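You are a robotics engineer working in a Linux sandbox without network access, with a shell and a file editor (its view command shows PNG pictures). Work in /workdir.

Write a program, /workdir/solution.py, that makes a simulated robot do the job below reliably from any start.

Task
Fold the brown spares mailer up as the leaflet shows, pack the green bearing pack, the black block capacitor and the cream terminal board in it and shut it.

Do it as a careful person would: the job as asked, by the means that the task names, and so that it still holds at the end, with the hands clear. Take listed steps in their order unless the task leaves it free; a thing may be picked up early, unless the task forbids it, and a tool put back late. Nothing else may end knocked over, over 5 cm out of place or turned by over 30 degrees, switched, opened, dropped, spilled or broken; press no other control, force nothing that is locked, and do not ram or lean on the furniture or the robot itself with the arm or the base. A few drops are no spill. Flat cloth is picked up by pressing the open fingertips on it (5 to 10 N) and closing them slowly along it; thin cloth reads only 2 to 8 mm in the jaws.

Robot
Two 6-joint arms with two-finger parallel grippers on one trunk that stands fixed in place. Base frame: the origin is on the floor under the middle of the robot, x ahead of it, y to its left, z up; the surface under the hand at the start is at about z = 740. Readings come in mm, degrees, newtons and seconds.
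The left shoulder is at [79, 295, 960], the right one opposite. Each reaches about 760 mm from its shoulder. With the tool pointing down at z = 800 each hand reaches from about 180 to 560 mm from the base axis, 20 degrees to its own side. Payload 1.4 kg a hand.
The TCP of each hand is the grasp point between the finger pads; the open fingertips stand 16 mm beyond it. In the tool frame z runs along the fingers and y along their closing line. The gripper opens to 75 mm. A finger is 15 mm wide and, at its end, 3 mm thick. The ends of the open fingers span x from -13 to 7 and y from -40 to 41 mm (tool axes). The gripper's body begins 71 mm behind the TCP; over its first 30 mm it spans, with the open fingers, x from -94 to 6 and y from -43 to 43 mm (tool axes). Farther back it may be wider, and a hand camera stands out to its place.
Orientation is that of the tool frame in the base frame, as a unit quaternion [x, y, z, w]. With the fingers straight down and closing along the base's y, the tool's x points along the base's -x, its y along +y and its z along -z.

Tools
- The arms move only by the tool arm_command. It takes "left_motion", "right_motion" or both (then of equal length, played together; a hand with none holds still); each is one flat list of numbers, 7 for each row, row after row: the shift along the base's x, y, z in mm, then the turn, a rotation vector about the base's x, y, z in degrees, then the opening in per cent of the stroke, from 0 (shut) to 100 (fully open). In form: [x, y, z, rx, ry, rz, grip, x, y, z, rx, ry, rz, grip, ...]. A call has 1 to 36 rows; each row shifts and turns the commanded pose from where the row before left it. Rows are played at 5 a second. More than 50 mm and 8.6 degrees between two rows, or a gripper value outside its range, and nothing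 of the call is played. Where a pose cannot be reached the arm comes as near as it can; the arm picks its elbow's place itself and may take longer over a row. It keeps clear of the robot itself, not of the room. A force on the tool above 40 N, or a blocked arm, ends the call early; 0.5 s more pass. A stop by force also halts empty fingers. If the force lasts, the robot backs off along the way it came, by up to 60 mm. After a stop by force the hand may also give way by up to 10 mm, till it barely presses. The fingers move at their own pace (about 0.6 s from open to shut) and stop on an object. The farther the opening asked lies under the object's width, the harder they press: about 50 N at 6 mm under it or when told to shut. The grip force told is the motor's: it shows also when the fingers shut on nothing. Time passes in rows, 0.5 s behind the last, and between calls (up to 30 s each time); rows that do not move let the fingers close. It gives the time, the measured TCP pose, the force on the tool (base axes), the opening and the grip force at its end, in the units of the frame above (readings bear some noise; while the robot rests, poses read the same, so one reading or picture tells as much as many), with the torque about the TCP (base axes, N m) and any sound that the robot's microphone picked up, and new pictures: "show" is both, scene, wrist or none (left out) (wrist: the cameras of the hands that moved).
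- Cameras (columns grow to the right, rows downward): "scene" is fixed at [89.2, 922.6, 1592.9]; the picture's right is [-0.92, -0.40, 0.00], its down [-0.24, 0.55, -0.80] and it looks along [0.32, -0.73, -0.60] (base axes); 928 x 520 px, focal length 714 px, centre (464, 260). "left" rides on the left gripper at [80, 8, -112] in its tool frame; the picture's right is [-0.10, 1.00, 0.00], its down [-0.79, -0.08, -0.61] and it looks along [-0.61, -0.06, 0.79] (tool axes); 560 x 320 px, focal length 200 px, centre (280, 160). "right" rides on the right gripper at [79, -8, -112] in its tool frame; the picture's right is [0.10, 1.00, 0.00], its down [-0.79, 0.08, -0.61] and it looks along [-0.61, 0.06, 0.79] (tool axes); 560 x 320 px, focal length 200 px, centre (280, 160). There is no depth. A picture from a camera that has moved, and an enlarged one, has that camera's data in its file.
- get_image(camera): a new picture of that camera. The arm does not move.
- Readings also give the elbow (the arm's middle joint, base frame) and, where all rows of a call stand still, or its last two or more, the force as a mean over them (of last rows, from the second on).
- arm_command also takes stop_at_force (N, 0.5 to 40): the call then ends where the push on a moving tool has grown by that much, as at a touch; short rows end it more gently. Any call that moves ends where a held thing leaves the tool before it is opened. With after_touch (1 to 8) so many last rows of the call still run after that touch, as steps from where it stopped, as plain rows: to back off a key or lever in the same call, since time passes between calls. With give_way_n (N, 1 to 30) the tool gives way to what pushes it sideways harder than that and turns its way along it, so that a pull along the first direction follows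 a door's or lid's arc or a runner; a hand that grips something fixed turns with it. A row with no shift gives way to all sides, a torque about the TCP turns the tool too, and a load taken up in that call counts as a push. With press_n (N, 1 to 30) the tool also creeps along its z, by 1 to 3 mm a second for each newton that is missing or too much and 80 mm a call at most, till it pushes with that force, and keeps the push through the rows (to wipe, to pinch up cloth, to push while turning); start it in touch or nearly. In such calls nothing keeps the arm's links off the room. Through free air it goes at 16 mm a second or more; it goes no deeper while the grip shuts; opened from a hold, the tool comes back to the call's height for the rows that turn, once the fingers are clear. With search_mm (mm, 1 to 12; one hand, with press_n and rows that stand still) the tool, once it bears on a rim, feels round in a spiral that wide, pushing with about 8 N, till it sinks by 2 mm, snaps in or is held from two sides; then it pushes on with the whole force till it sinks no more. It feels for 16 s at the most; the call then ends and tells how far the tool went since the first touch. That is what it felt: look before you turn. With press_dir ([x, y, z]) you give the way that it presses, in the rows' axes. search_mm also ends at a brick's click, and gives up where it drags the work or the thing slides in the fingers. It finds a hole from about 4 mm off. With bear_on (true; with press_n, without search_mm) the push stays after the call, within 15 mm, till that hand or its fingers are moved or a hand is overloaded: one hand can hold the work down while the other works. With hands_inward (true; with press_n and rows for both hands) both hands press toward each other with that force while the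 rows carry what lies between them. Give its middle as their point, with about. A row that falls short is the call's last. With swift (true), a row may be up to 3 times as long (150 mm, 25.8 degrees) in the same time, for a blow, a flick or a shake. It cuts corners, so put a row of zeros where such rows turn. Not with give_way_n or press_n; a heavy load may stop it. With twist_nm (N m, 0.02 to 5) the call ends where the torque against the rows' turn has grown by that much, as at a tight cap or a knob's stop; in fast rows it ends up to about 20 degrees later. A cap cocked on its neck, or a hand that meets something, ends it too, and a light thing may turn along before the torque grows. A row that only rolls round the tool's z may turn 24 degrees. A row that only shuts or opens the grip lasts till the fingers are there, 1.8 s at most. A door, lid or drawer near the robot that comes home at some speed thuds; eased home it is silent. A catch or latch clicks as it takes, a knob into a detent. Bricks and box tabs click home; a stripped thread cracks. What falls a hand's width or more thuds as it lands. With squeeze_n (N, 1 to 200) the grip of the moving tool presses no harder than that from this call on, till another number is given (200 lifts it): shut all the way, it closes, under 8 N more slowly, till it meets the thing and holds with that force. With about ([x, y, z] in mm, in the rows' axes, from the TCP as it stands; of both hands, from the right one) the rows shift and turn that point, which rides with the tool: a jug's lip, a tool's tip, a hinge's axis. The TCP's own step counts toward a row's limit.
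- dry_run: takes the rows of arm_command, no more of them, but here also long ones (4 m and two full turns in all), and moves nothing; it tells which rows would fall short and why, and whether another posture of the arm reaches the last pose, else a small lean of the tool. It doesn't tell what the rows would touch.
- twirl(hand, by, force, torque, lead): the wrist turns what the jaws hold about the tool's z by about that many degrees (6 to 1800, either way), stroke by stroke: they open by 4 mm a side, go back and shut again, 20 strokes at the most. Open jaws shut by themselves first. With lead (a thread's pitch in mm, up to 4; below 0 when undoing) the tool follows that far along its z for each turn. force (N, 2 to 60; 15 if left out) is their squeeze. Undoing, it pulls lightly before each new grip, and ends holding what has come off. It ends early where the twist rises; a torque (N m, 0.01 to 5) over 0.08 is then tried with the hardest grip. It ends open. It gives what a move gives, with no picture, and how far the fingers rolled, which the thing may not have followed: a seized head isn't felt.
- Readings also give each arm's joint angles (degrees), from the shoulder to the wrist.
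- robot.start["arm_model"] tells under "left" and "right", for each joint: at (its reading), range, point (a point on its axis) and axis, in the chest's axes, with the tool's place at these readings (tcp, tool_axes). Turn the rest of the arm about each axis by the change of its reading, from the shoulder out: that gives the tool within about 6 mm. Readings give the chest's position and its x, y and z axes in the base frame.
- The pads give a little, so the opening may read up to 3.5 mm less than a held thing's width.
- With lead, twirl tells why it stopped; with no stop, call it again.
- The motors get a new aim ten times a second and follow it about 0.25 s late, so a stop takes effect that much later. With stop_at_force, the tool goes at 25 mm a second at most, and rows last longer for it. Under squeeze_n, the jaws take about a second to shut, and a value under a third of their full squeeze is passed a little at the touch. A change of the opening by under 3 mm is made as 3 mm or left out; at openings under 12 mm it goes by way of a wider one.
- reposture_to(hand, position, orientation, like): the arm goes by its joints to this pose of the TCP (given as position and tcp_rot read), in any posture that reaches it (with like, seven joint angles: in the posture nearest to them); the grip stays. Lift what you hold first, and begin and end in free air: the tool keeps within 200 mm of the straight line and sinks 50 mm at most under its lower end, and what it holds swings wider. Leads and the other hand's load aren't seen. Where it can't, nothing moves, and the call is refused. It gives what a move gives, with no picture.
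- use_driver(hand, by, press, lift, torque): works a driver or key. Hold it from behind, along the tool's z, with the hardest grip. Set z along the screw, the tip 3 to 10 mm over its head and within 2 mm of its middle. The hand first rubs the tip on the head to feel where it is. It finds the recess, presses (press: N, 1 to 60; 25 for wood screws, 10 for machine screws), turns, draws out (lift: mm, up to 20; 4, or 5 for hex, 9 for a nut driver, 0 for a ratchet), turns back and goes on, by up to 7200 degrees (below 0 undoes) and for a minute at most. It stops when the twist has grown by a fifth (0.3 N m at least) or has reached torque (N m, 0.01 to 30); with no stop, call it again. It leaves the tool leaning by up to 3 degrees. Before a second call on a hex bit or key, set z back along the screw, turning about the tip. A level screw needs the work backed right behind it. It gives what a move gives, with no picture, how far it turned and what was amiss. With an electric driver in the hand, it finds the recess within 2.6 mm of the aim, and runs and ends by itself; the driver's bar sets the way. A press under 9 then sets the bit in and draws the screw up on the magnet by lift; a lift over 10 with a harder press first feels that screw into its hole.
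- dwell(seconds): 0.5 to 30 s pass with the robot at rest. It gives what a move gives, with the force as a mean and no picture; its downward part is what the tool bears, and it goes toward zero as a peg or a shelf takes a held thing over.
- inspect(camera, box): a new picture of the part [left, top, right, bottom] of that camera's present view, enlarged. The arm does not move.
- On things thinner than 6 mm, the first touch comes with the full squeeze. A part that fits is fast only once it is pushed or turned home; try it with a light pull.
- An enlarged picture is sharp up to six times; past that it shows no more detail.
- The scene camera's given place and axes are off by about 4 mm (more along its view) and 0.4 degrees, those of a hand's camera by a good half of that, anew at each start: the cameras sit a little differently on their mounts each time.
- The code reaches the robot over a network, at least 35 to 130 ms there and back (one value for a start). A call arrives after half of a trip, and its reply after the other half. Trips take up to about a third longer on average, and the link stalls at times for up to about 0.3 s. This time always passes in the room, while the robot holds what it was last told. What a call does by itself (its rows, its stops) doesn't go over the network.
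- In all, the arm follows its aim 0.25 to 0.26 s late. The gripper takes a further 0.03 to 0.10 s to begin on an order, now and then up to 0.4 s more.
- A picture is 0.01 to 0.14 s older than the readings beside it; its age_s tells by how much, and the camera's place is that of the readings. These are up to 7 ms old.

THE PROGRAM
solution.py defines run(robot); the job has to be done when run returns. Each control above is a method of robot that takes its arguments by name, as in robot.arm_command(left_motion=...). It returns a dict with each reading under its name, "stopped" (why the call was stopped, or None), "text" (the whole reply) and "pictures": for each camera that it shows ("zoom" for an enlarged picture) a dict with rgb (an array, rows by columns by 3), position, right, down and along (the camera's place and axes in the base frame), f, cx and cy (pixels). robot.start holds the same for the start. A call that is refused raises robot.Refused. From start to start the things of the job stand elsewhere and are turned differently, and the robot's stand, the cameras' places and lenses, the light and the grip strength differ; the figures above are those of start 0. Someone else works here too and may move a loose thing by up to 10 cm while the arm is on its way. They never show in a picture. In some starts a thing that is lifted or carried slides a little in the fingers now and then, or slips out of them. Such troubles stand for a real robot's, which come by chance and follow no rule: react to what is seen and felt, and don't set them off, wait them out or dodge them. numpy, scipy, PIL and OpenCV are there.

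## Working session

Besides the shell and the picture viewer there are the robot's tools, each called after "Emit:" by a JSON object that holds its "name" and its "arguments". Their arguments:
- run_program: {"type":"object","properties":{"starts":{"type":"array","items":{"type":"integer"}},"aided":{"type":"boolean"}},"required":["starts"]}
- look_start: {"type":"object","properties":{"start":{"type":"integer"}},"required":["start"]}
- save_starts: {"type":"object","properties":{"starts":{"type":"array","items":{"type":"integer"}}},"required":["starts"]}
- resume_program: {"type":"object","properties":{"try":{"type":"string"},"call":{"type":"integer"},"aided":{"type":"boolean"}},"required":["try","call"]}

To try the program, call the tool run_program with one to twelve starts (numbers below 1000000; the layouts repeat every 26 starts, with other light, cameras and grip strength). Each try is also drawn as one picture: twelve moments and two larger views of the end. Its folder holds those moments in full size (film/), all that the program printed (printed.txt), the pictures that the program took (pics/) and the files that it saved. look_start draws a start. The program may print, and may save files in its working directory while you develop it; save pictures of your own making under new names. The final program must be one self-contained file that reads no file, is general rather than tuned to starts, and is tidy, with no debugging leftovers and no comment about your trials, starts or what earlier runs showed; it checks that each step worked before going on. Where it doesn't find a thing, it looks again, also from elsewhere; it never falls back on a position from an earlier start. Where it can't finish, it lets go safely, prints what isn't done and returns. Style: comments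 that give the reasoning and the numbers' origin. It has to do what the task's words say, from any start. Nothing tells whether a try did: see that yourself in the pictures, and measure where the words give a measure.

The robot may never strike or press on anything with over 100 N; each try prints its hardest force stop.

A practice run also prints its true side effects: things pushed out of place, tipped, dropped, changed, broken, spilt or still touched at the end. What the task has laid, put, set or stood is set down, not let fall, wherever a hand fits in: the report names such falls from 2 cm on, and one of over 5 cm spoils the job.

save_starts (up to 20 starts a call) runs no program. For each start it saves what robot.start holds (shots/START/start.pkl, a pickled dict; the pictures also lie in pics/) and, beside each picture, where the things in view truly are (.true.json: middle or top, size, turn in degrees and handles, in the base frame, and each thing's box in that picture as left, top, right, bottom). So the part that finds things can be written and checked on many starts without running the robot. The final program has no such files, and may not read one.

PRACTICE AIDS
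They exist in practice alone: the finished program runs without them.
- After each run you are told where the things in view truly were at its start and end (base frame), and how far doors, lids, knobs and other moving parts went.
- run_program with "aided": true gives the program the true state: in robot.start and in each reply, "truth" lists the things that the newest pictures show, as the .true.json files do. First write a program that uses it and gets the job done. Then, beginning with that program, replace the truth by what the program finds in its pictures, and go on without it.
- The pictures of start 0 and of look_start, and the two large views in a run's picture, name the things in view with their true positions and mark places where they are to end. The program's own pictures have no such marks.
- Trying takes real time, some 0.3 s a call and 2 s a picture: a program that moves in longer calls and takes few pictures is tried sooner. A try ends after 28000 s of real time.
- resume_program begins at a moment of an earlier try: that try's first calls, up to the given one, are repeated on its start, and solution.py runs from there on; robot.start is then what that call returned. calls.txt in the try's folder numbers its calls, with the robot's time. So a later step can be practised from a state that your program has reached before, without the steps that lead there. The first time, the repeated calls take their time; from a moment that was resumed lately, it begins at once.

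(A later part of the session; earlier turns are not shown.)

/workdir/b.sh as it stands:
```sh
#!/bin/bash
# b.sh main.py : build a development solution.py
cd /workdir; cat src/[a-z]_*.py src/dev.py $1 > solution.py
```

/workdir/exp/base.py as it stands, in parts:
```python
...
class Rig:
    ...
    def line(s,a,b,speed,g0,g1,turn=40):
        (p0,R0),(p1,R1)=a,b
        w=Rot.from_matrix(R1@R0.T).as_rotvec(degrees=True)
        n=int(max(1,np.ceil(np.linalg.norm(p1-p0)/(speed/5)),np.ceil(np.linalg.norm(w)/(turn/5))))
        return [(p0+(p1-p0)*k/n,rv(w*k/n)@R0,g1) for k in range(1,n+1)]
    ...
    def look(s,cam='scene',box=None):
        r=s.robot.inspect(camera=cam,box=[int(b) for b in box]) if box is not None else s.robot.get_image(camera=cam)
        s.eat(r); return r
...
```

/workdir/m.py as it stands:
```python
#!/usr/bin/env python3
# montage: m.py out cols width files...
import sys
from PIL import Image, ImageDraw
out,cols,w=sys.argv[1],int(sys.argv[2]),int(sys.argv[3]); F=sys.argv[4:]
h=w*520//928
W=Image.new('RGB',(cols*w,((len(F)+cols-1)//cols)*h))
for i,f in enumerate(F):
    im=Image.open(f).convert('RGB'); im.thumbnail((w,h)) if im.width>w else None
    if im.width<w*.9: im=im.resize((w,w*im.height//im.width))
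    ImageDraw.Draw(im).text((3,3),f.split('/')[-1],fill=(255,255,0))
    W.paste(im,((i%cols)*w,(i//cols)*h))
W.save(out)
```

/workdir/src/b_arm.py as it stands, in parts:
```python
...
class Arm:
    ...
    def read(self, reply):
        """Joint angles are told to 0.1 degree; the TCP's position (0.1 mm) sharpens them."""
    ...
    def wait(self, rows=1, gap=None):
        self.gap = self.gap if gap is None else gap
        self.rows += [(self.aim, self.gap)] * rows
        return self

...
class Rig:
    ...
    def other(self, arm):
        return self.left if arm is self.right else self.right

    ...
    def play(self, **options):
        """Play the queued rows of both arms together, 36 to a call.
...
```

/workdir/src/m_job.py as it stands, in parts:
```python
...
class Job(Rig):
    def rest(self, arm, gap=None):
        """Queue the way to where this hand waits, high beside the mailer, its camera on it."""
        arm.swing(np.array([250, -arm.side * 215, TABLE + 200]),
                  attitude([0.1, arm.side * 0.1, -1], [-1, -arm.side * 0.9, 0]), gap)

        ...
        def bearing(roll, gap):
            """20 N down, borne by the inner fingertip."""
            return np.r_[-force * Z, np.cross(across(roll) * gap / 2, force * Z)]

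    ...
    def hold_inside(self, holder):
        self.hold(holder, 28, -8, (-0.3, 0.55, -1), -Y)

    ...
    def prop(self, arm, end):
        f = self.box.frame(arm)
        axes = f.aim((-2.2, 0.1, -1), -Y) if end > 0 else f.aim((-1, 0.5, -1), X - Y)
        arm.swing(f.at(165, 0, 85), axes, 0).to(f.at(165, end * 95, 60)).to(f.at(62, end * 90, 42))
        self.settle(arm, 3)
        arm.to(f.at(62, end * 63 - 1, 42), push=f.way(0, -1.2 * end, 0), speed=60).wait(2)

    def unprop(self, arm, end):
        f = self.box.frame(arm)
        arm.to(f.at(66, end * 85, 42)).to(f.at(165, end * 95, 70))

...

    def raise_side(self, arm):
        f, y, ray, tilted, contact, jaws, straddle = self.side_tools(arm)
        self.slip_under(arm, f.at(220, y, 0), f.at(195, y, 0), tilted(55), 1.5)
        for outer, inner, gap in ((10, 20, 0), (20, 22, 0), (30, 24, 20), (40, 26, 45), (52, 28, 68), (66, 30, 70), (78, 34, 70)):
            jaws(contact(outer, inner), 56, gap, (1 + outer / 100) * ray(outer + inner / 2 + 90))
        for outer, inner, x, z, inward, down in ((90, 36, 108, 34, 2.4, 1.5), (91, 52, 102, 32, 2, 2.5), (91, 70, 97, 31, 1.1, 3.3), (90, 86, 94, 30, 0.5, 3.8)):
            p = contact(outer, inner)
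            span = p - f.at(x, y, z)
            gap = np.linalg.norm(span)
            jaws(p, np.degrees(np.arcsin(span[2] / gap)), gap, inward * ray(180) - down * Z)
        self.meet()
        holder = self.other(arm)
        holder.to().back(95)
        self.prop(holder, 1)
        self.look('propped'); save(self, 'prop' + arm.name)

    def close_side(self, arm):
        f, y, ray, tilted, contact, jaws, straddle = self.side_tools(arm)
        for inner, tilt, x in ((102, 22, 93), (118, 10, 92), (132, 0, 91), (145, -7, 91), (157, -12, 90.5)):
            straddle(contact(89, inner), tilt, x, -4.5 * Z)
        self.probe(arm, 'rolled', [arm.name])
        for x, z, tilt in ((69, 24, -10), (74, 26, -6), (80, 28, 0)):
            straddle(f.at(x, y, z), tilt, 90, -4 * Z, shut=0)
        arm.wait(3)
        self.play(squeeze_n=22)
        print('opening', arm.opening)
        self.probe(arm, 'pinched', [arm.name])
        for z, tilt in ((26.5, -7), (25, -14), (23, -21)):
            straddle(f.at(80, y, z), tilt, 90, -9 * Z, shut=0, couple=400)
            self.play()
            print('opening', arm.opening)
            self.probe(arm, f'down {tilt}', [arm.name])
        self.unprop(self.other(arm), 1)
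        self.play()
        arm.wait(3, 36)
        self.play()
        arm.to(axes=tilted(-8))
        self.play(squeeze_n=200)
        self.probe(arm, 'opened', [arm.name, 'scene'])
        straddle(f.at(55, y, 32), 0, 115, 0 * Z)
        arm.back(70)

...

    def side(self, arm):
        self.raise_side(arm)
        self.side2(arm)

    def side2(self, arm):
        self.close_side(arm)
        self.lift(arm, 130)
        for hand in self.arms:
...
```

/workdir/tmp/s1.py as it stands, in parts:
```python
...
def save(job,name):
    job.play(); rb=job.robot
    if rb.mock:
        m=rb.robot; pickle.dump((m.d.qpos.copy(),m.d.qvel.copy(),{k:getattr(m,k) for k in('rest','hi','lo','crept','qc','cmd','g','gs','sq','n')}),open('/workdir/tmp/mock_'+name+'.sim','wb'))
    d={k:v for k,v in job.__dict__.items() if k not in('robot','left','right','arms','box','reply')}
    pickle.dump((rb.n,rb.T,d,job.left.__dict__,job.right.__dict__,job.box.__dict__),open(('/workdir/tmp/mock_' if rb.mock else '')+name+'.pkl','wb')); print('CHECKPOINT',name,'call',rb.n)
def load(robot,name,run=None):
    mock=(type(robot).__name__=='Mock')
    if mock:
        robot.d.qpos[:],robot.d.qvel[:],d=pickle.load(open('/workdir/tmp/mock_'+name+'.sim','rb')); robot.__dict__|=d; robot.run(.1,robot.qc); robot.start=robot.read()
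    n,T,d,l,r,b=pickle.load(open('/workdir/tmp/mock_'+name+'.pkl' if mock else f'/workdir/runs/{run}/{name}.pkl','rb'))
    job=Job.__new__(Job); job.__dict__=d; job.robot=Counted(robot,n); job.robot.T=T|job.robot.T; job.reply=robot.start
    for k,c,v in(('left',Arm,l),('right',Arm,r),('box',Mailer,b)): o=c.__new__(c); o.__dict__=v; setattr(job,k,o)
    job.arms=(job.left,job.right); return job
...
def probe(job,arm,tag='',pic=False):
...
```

View /workdir/tmp/m.png

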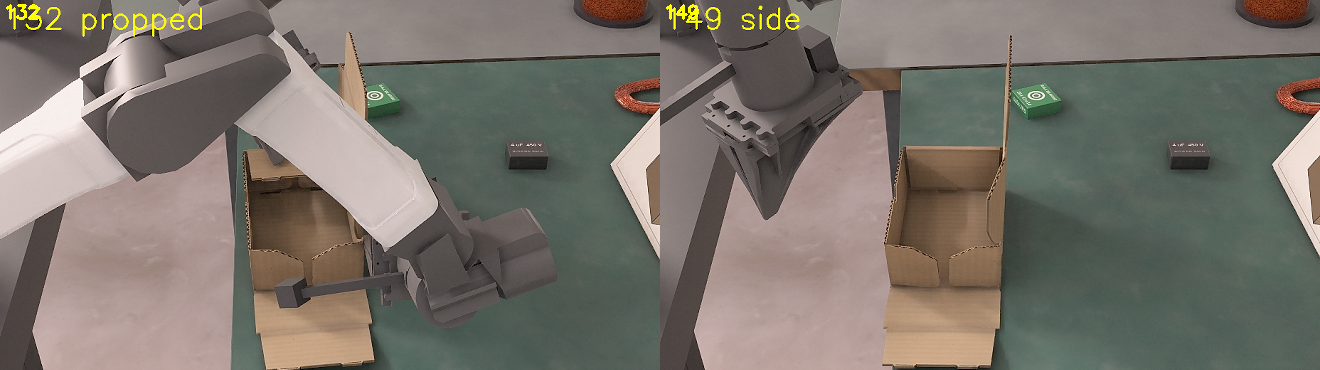

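View /workdir/runs/045_start18/film.png

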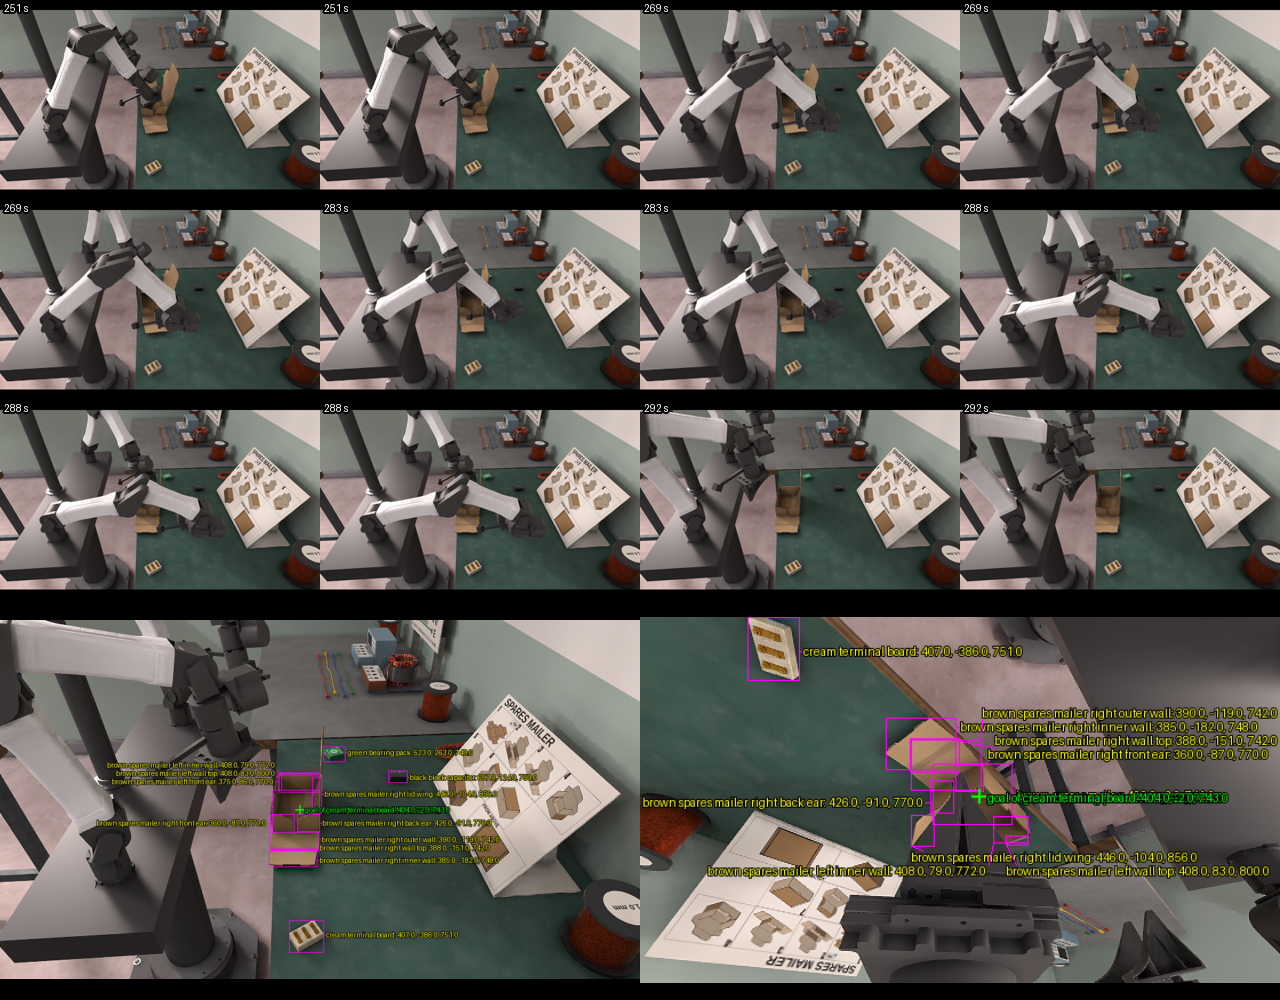

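```bash
cd /workdir && python3 - <<'E'
s=open('src/m_job.py').read()
s=s.replace("""    def raise_side(self, arm):
""","""    def raise_side(self, arm, first):
""")
s=s.replace("""        self.prop(holder, 1)
        self.look('propped')""","""        if first:
            self.prop(holder, 1)
        else:
            self.rest(holder)
        self.look('propped')""")
s=s.replace("""    def close_side(self, arm):
""","""    def close_side(self, arm, first):
""")
s=s.replace("""        self.unprop(self.other(arm), 1)
        self.play()
        arm.wait(3, 36)
        self.play()
""","""        if first:
            self.unprop(self.other(arm), 1)
            self.probe(arm, 'unpropped', [arm.name])
        arm.wait(3, 36)
        self.probe(arm, 'opening', [arm.name])
""")
s=s.replace("""    def side(self, arm):
        self.raise_side(arm)
        self.side2(arm)

    def side2(self, arm):
        self.close_side(arm)
""","""    def side(self, arm, first=True):
        self.raise_side(arm, first)
        self.side2(arm, first)

    def side2(self, arm, first):
        self.close_side(arm, first)
""")
open('src/m_job.py','w').write(s)
E
cat > t/a.py <<'E'
def run(robot):
    job=load(robot,'s1','045_start18')
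    job.hold_inside(job.left)
    job.side(job.right,False); save(job,'s2')
E
./b.sh t/a.py
```

```text
(no output)
```

Emit:
{"name": "resume_program", "arguments": {"try": "045_start18", "call": 149, "aided": true}}

```text
start 18: the program ran to its end; ended at 328 s after 28 calls; force stops 0; side effects: none; picture: runs/046_start18/film.png
truly, at the start (base frame, mm): brown spares mailer middle [469.0, -72.0, 741.0], turned -87.0 degrees; green bearing pack middle [523.0, 262.0, 749.0], turned -70.0 degrees; brown spares mailer inside top [473.0, -72.0, 743.0], turned -87.0 degrees; black block capacitor middle [696.0, 104.0, 750.0], turned 13.0 degrees; cream terminal board middle [407.0, -386.0, 751.0], turned -152.0 degrees; brown spares mailer right front ear middle [391.0, -186.0, 741.0], turned to -0.0 degrees (shut 90.0, open 0.0); brown spares mailer front wall middle [384.0, -76.0, 741.0], turned to 0.0 degrees (shut 90.0, open 0.0); brown spares mailer right outer wall middle [475.0, -189.0, 741.0], turned to -0.0 degrees (shut 90.0, open 0.0); brown spares mailer left front ear middle [380.0, 33.0, 741.0], turned to -0.0 degrees (shut 90.0, open 0.0); brown spares mailer right wall top middle [477.0, -222.0, 741.0], turned to 0.0 degrees (shut 90.0, open 0.0); brown spares mailer right inner wall middle [478.0, -254.0, 741.0], turned to 0.0 degrees (shut 90.0, open 0.0); brown spares mailer left outer wall middle [463.0, 45.0, 741.0], turned to -0.0 degrees (shut 90.0, open 0.0); brown spares mailer right back ear middle [559.0, -178.0, 741.0], turned to 0.0 degrees (shut 90.0, open 0.0); brown spares mailer back wall middle [555.0, -68.0, 741.0], turned to -0.0 degrees (shut 90.0, open 0.0); brown spares mailer left wall top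 middle [462.0, 78.0, 741.0], turned to 0.0 degrees (shut 90.0, open 0.0); brown spares mailer left inner wall middle [460.0, 109.0, 741.0], turned to 0.0 degrees (shut 90.0, open 0.0)
truly, at the end (base frame, mm): brown spares mailer middle [388.0, -9.0, 741.0], turned -86.0 degrees; green bearing pack middle [523.0, 263.0, 749.0], turned -70.0 degrees; brown spares mailer inside top [392.0, -8.0, 743.0], turned -86.0 degrees; black block capacitor middle [697.0, 124.0, 750.0], turned -4.0 degrees; cream terminal board middle [407.0, -386.0, 751.0], turned -152.0 degrees; brown spares mailer right lid wing middle [433.0, -89.0, 856.0], turned to 72.0 degrees (shut 90.0, open 0.0); brown spares mailer right wall top middle [394.0, -94.0, 800.0], turned to 81.2 degrees (shut 90.0, open 0.0); brown spares mailer left wall top middle [382.0, 76.0, 800.0], turned to 82.0 degrees (shut 90.0, open 0.0); brown spares mailer left lid wing middle [441.0, 93.0, 855.0], turned to 0.1 degrees (shut 90.0, open 0.0); brown spares mailer left front ear middle [350.0, 74.0, 770.0], turned to 89.5 degrees (shut 90.0, open 0.0); brown spares mailer right outer wall middle [394.0, -97.0, 771.0], turned to 89.6 degrees (shut 90.0, open 0.0); brown spares mailer right inner wall middle [393.0, -90.0, 772.0], turned to 98.0 degrees (shut 90.0, open 0.0); brown spares mailer left outer wall middle [382.0, 80.0, 771.0], turned to 89.6 degrees (shut 90.0, open 0.0); brown spares mailer left inner wall middle [382.0, 72.0, 772.0], turned to 97.2 degrees (shut 90.0, open 0.0); brown spares mailer right back ear middle [426.0, -91.0, 770.0], turned to 89.5 degrees (shut 90.0, open 0.0); brown spares mailer left back ear middle [414.0, 78.0, 770.0], turned to 89.5 degrees (shut 90.0, open 0.0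)
truly, parts that move: brown spares mailer right front ear turns from 90 (shut) to 0 (open) degrees: -0 at the start, -0 to 90 on the way, 89.5 at the end; brown spares mailer front wall turns from 90 (shut) to 0 (open) degrees: 0 at the start, 0 to 89.1 on the way, 89.1 at the end; brown spares mailer right outer wall turns from 90 (shut) to 0 (open) degrees: -0 at the start, -0 to 90.4 on the way, 89.6 at the end; brown spares mailer left front ear turns from 90 (shut) to 0 (open) degrees: -0 at the start, -0 to 90 on the way, 89.5 at the end; brown spares mailer right wall top turns from 90 (shut) to 0 (open) degrees: 0 at the start, -0.2 to 99 on the way, 81.2 at the end; brown spares mailer right inner wall turns from 90 (shut) to 0 (open) degrees: 0 at the start, 0 to 110 on the way, 98 at the end; brown spares mailer left outer wall turns from 90 (shut) to 0 (open) degrees: -0 at the start, -0 to 90.5 on the way, 89.6 at the end; brown spares mailer right back ear turns from 90 (shut) to 0 (open) degrees: 0 at the start, 0 to 90 on the way, 89.5 at the end
felt -1.5459916394514166
hover miss [-2.5  1.4  0.4]
[under] c158 t303 box(401,-2,-95,tilt0) BW88 FW88 LBE90 LFE90 LIW97 LOW90 LWT82 RFE82 RIW17 ROW3 RWT2
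under miss [ 3.7 -3.3 -1.3]
[propped] c160 t310 box(401,-2,-95,tilt0) lid-2 RBE89 RFE89 RIW33 RLW83 ROW88 RWT62
CHECKPOINT propright call 160
[rolled] c162 t313 box(406,4,-96,tilt0) lid-4 RIW57 RLW127 ROW90 RWT99
      r tip [ 79.1 -16.5  27. ] miss [ 7.7 -0.5  2.4] F [ 1.3 -0.8 -1.5] read [-3.3  3.7 -3.7] dq [-0.1 -0.3  0.1  1.4  1.3 -0.3]
opening 17.1
[pinched] c164 t315 box(400,-5,-92,tilt0) lid-6 RIW90 RLW82 RWT77
      r tip [ 81.1 -18.3  27.4] miss [0.1 0.7 0.6] F [ 0.5 -1.  -0.9] read [ 2.1 -1.9 -0.4] dq [ 0.2  0.1 -0.3  0.2  0.5 -0.4]
opening 11.9
[down -7] c166 t317 box(402,-4,-93,tilt0) BW86 RIW110 RLW90 RWT70
      r tip [ 86.6 -21.7  24.1] miss [-2.1  3.5  3.3] F [ 1.6 -0.8 -5.1] read [-3.1  2.5 -8.8] dq [ 0.  -0.6  0.3 -1.1  0.3 -0.4]
  !! 167 heard: click, click
opening 15.7
[down -14] c168 t319 box(401,-4,-94,tilt0) RIW100 RLW101 RWT80
      r tip [ 87.6 -20.8  24.1] miss [-1.   5.1  3.1] F [ 1.3 -1.3 -1.6] read [ -7.8   5.4 -10.3] dq [ 0.2 -0.  -0.3 -0.6  1.3 -1.2]
opening 20.6
[down -21] c170 t320 box(401,-4,-94,tilt0) RLW115
      r tip [ 88.7 -21.   23.7] miss [-0.4  5.2  3.3] F [ 0.6 -0.9 -1.2] read [-7.8  3.4 -9.9] dq [ 0.4 -0.1  0.  -0.9  2.  -1.1]
[opening] c172 t322 box(401,-3,-94,tilt0) RIW98 RLW117
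      r tip [ 92.9 -21.8  18.9] miss [-3.6  6.2  8.2] F [ 0.8 -0.9 -2.8] read [-3.4  1.2 -7.8] dq [ 0.2 -1.2  0.1 -0.9  1.  -1. ]
[opened] c175 t324 box(388,-9,-86,tilt6) BW89 lid-2 RLW81
      r tip [ 82.3 -13.5  29.4] miss [-1.1 -1.  -2.3] F [-0.3  0.7 -1.9] read [ 5.  -4.1  2.1] dq [ 0.   0.1  0.4 -0.8 -0.6 -0.5]
[side] c177 t328 box(388,-9,-86,tilt0) RLW72
CHECKPOINT s2 call 177
```

```bash
cd /workdir; python3 - <<'E'
import cv2,numpy as np
a=cv2.imread('runs/046_start18/z160.png'); b=cv2.imread('runs/046_start18/z177.png'); c=cv2.imread('runs/046_start18/z175.png'); d=cv2.imread('runs/046_start18/z172.png'); e=cv2.imread('runs/046_start18/z162.png')
print(a.shape,c.shape,d.shape)
r=lambda i:cv2.resize(i,(660,int(660*i.shape[0]/i.shape[1])),interpolation=cv2.INTER_AREA)
L=np.vstack([r(a),r(b),r(e)]);R=np.vstack([r(c),r(d)]); h=max(len(L),len(R))
p=lambda i:np.vstack([i,np.zeros((h-len(i),660,3),'u1')])
cv2.imwrite('tmp/m.png',np.hstack([p(L),p(R)]))
E
```

```text
(520, 928, 3) (640, 560, 3) (320, 560, 3)
```

View /workdir/tmp/m.png

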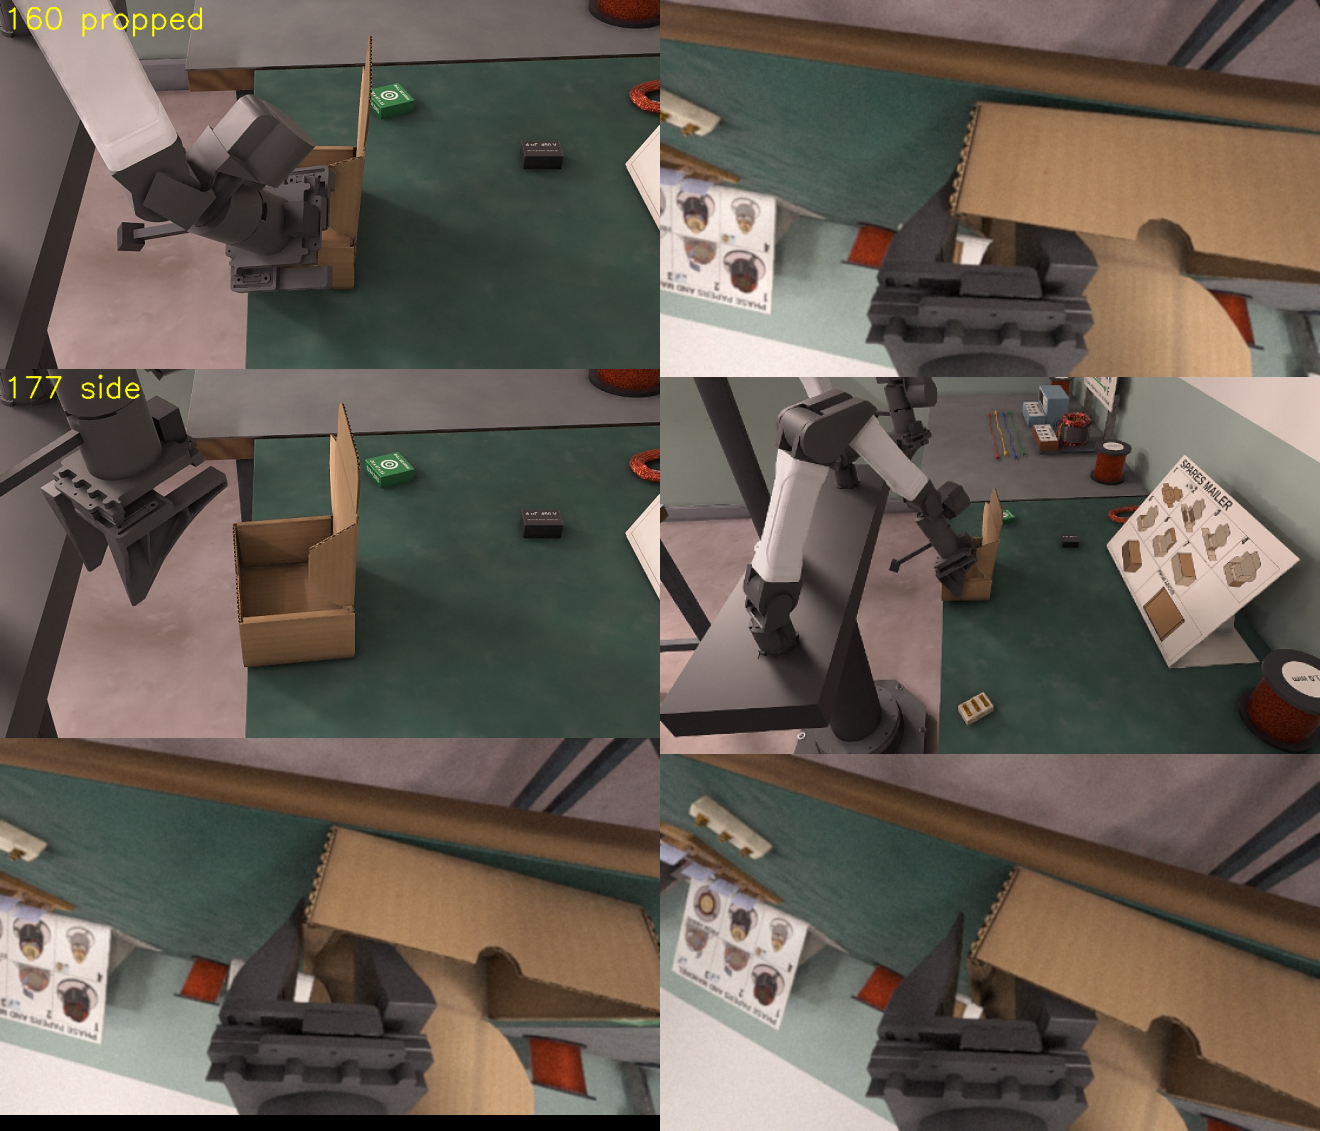

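```bash
cd /workdir
python3 - <<'E'
import json,glob,numpy as np
names=set()
for n in range(26):
    T={}
    for f in glob.glob(f'shots/{n}/pics/*.true.json'):
        d=json.load(open(f)); d=d if isinstance(d,list) else d.get('things',d)
        for t in d: T[t['name']]=t
    names|=set(T)
    s=''
    for k,b in(('brown spares mailer',0),('green bearing pack',300),('black block capacitor',300),('cream terminal board',-300)):
        t=T.get(k)
        if not t: s+='  --'; continue
        c=t['centre']; s+=' | %4.0f %4.0f %3.0f %4.0f'%(c[0],c[1],c[2]-740,t['yaw'])+(' r%3.0f'%np.hypot(c[0]-60,c[1]-b) if b else '')
    print('%2d'%n,s)
print([n for n in names if 'mailer' not in n]); print(T['green bearing pack'],T['cream terminal board'],T['black block capacitor'])
E
./m.py tmp/m.png 4 1840 $(for n in 0 1 2 3 4 5 6 7 8 9 10 11 12 13 14 15; do ls shots/$n/pics/*scene.png; done)
```

```text
 0  |  395   -4   2  -66 |  532  241   9   15 r476 |  444  214  10   22 r394 |  334 -248  11  -71 r279
 1  |  431   -9   2 -158 |  389  268   9  -34 r331 |  547  202  10    5 r497 |  363 -365  11   88 r310
 2  |  451 -120   2  -14 |  427  248   9  -97 r371 |  525  331  10 -167 r466 |  408 -276  11 -122 r349
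 3  |  348  -19   2  146 |  305  221   9  139 r257 |  423  243  10 -169 r367 |  347 -373  11  -84 r296
 4  |  433  158   1  -63 |  382  499   9 -166 r379 |  509  398  10   -1 r460 |  585  -76  11  -67 r571
 5  |  412   86   2  -84 |  565  330   9 -128 r506 |  476  472  10  -70 r450 |  504 -232  11   81 r449
 6  |  523   24   2  159 |  461  350   9  -74 r404 |  563  289  10  106 r503 |  535 -274  11 -119 r476
 7  |  446    5   2  -40 |  331  467   9 -127 r318 |  511  346  10 -160 r453 |  403 -174  11  160 r365
 8  |  455  140   1  -75 |  524  402   9  -60 r475 |  607  270  13   19 r548 |  482 -217  11  110 r430
 9  |  405  148   2 -166 |  332  437   9  170 r305 |  499  367  10 -144 r444 |  266 -216  11  -49 r222
10  |  477   99   2  -27 |  406  392   9 -137 r358 |  385  309  10  103 r325 |  509 -210  11 -132 r458
11  |  435  146   1  -99 |  474  382   9   94 r422 |  624  225  13  132 r569 |  526 -251  11  -37 r469
12  |  495  103   2  153 |  553  259   9  148 r495 |  654  366  10  177 r598 |  433 -316  11  155 r373
13  |  408   33   2  -70 |  488  294   9  -94 r428 |  391  344  10  -33 r334 |  475 -297  11   77 r415
14  |  420  -68   1  -85 |  546  211   9  168 r494 |  446  210  10  162 r396 |  537 -393  11   99 r486
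15  |  395  125   2  -71 |  389  307  12  154 r329 |  506  294  13    8 r446 |  355 -271  11  -39 r296
16  |  380  100   2 -111 |  540  225   9 -122 r486 |  589  393  10  100 r537 |  489 -236  11   22 r434
17  |  493   22   2 -141 |  439  220   9 -101 r387 |  455  365  10   79 r400 |  405 -330  11  -33 r346
18  |  469  -72   1  -87 |  523  262   9  -70 r465 |  696  104  10   13 r666 |  407 -386  11 -152 r357
19  |  408   32   2 -153 |  306  298   9  -29 r246 |  524  265  10   73 r465 |  317 -369  11   -3 r266
20  |  345   20   2  -46 |  375  310   9  134 r315 |  259  279  10  -80 r200 |  345 -245  11   30 r290
21  |  417   68   2  -74 |  324  344   9 -179 r268 |  467  368  10 -173 r413 |  501 -198  11  -19 r453
22  |  359  154   2  -94 |  386  357  12   35 r331 |  274  348  10   35 r219 |  505 -191  11 -138 r458
23  |  413   -8   2    4 |  275  357   9  -93 r222 |  489  311  10 -102 r429 |  519 -186  11  -67 r473
24  |  499  -73   2   59 |  474  231   9   51 r420 |  620  203  10  -24 r568 |  536 -452  11  161 r500
25  |  440  -17   2  -27 |  367  289   9  -93 r307 |  348  192  10 -147 r308 |  439 -350  11   49 r382
['green bearing pack', 'black block capacitor', 'cream terminal board']
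{'name': 'green bearing pack', 'centre': [367.0, 289.0, 749.0], 'size': [50.0, 50.0, 18.0], 'yaw': -93.0, 'tilt': 0, 'foot_top_z': [740.0, 758.0], 'box': [323, 92, 355, 121]} {'name': 'cream terminal board', 'centre': [439.0, -350.0, 751.0], 'size': [56.0, 36.0, 23.0], 'yaw': 49.0, 'tilt': 0, 'foot_top_z': [740.0, 763.0], 'box': [28, 144, 65, 170]} {'name': 'black block capacitor', 'centre': [348.0, 192.0, 750.0], 'size': [47.0, 42.0, 21.0], 'yaw': -147.0, 'tilt': 0, 'foot_top_z': [740.0, 761.0], 'box': [274, 83, 304, 116]}
```

View /workdir/tmp/m.png

```text
read_image /workdir/tmp/m.png failed: ret.returncode=1, ret.stderr=b'convert: the picture is 7360x4124 pixels; each side may be at most 4096\n'
```

```bash
cd /workdir && ./m.py tmp/m.png 4 460 $(for n in 0 1 2 3 4 5 6 7 8 9 10 11 12 13 14 15 16 17 18 19 20 21 22 23 24 25; do ls shots/$n/pics/*scene.png; done)
```

```text
(no output)
```

View /workdir/tmp/m.png

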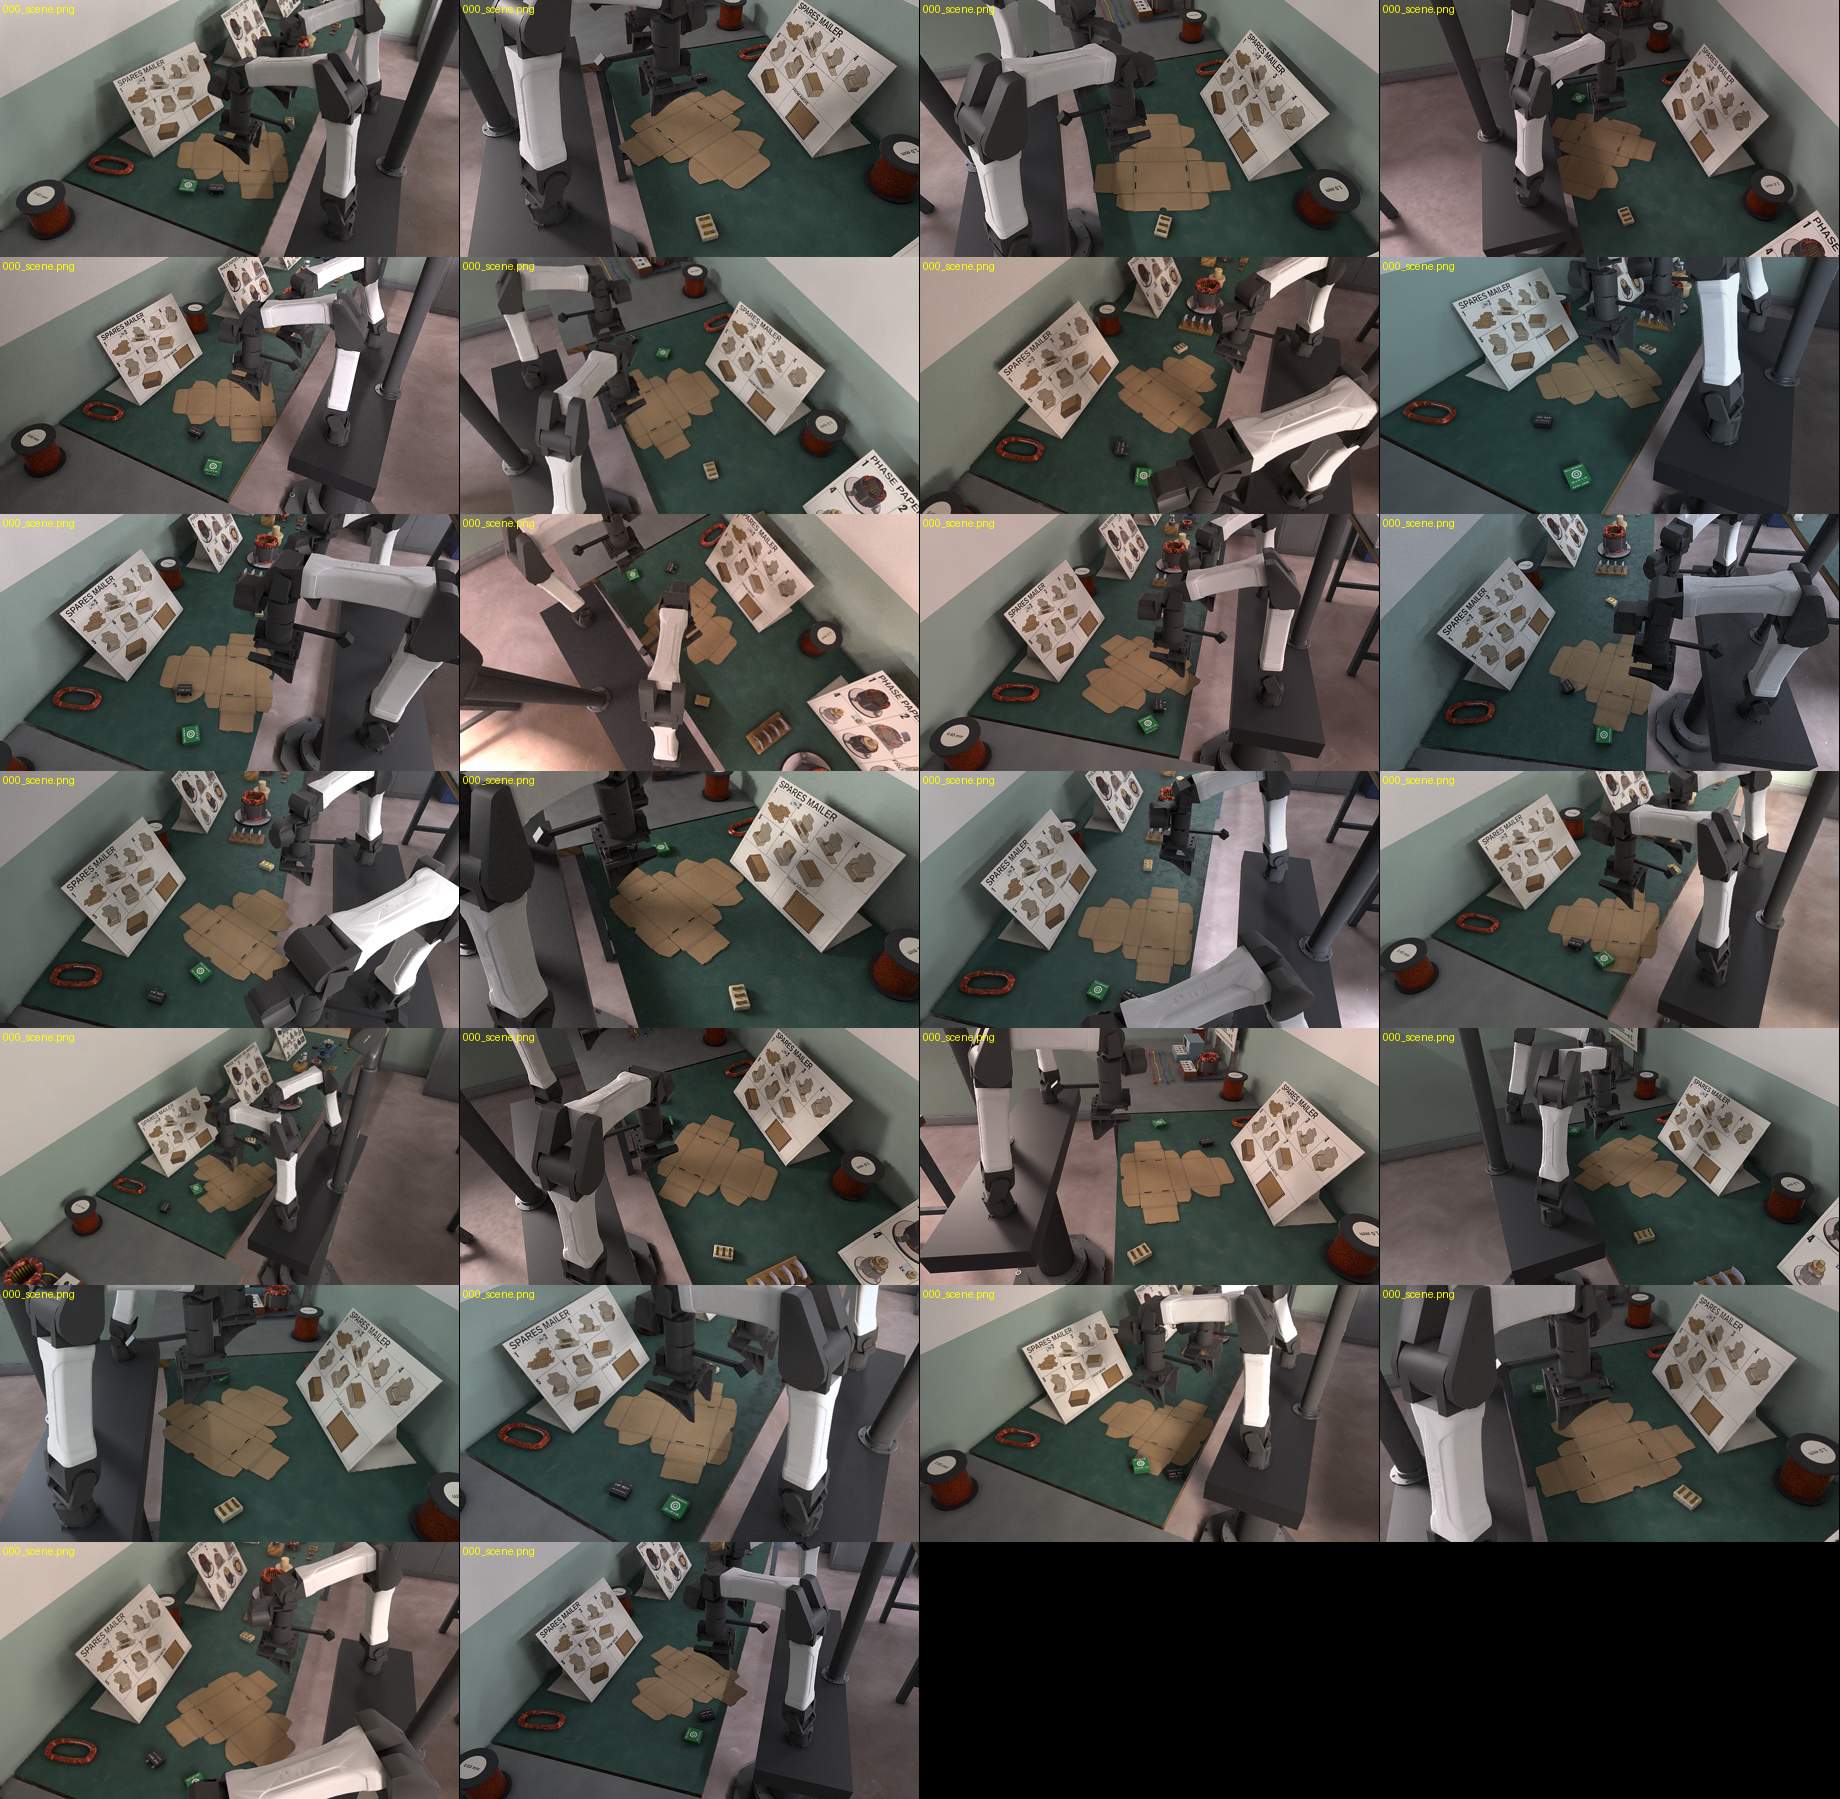

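```bash
cd /workdir && cat > tmp/top.py <<'E'
import pickle,cv2,numpy as np,sys
C=[]
for n in map(int,sys.argv[1:]):
    c=pickle.load(open(f'shots/{n}/start.pkl','rb'))['pictures']['scene']
    x,y=np.meshgrid(np.arange(1000,100,-3.5),np.arange(750,-750,-3.5),indexing='ij')
    v=np.stack([x,y,0*x+740],-1)-c['position']; d=v@c['along']
    im=cv2.remap(c['rgb'][...,::-1].copy(),(c['cx']+c['f']*(v@c['right'])/d).astype('f4'),(c['cy']+c['f']*(v@c['down'])/d).astype('f4'),1)
    im=(255*(im/255.)**.7).astype('u1')
    for Y in(-600,-400,0,400,600): cv2.line(im,(int((750-Y)/3.5),0),(int((750-Y)/3.5),300),(0,255,255),1)
    for X in(200,400,600,800): cv2.line(im,(0,int((1000-X)/3.5)),(500,int((1000-X)/3.5)),(255,255,0),1)
    C.append(cv2.putText(im,str(n),(3,18),0,.6,(0,0,255),2))
C+=[C[0]*0]*(-len(C)%4); cv2.imwrite('tmp/m.png',np.vstack([np.hstack(C[i:i+4]) for i in range(0,len(C),4)]))
E
python3 tmp/top.py $(seq 0 25)
```

```text
(no output)
```

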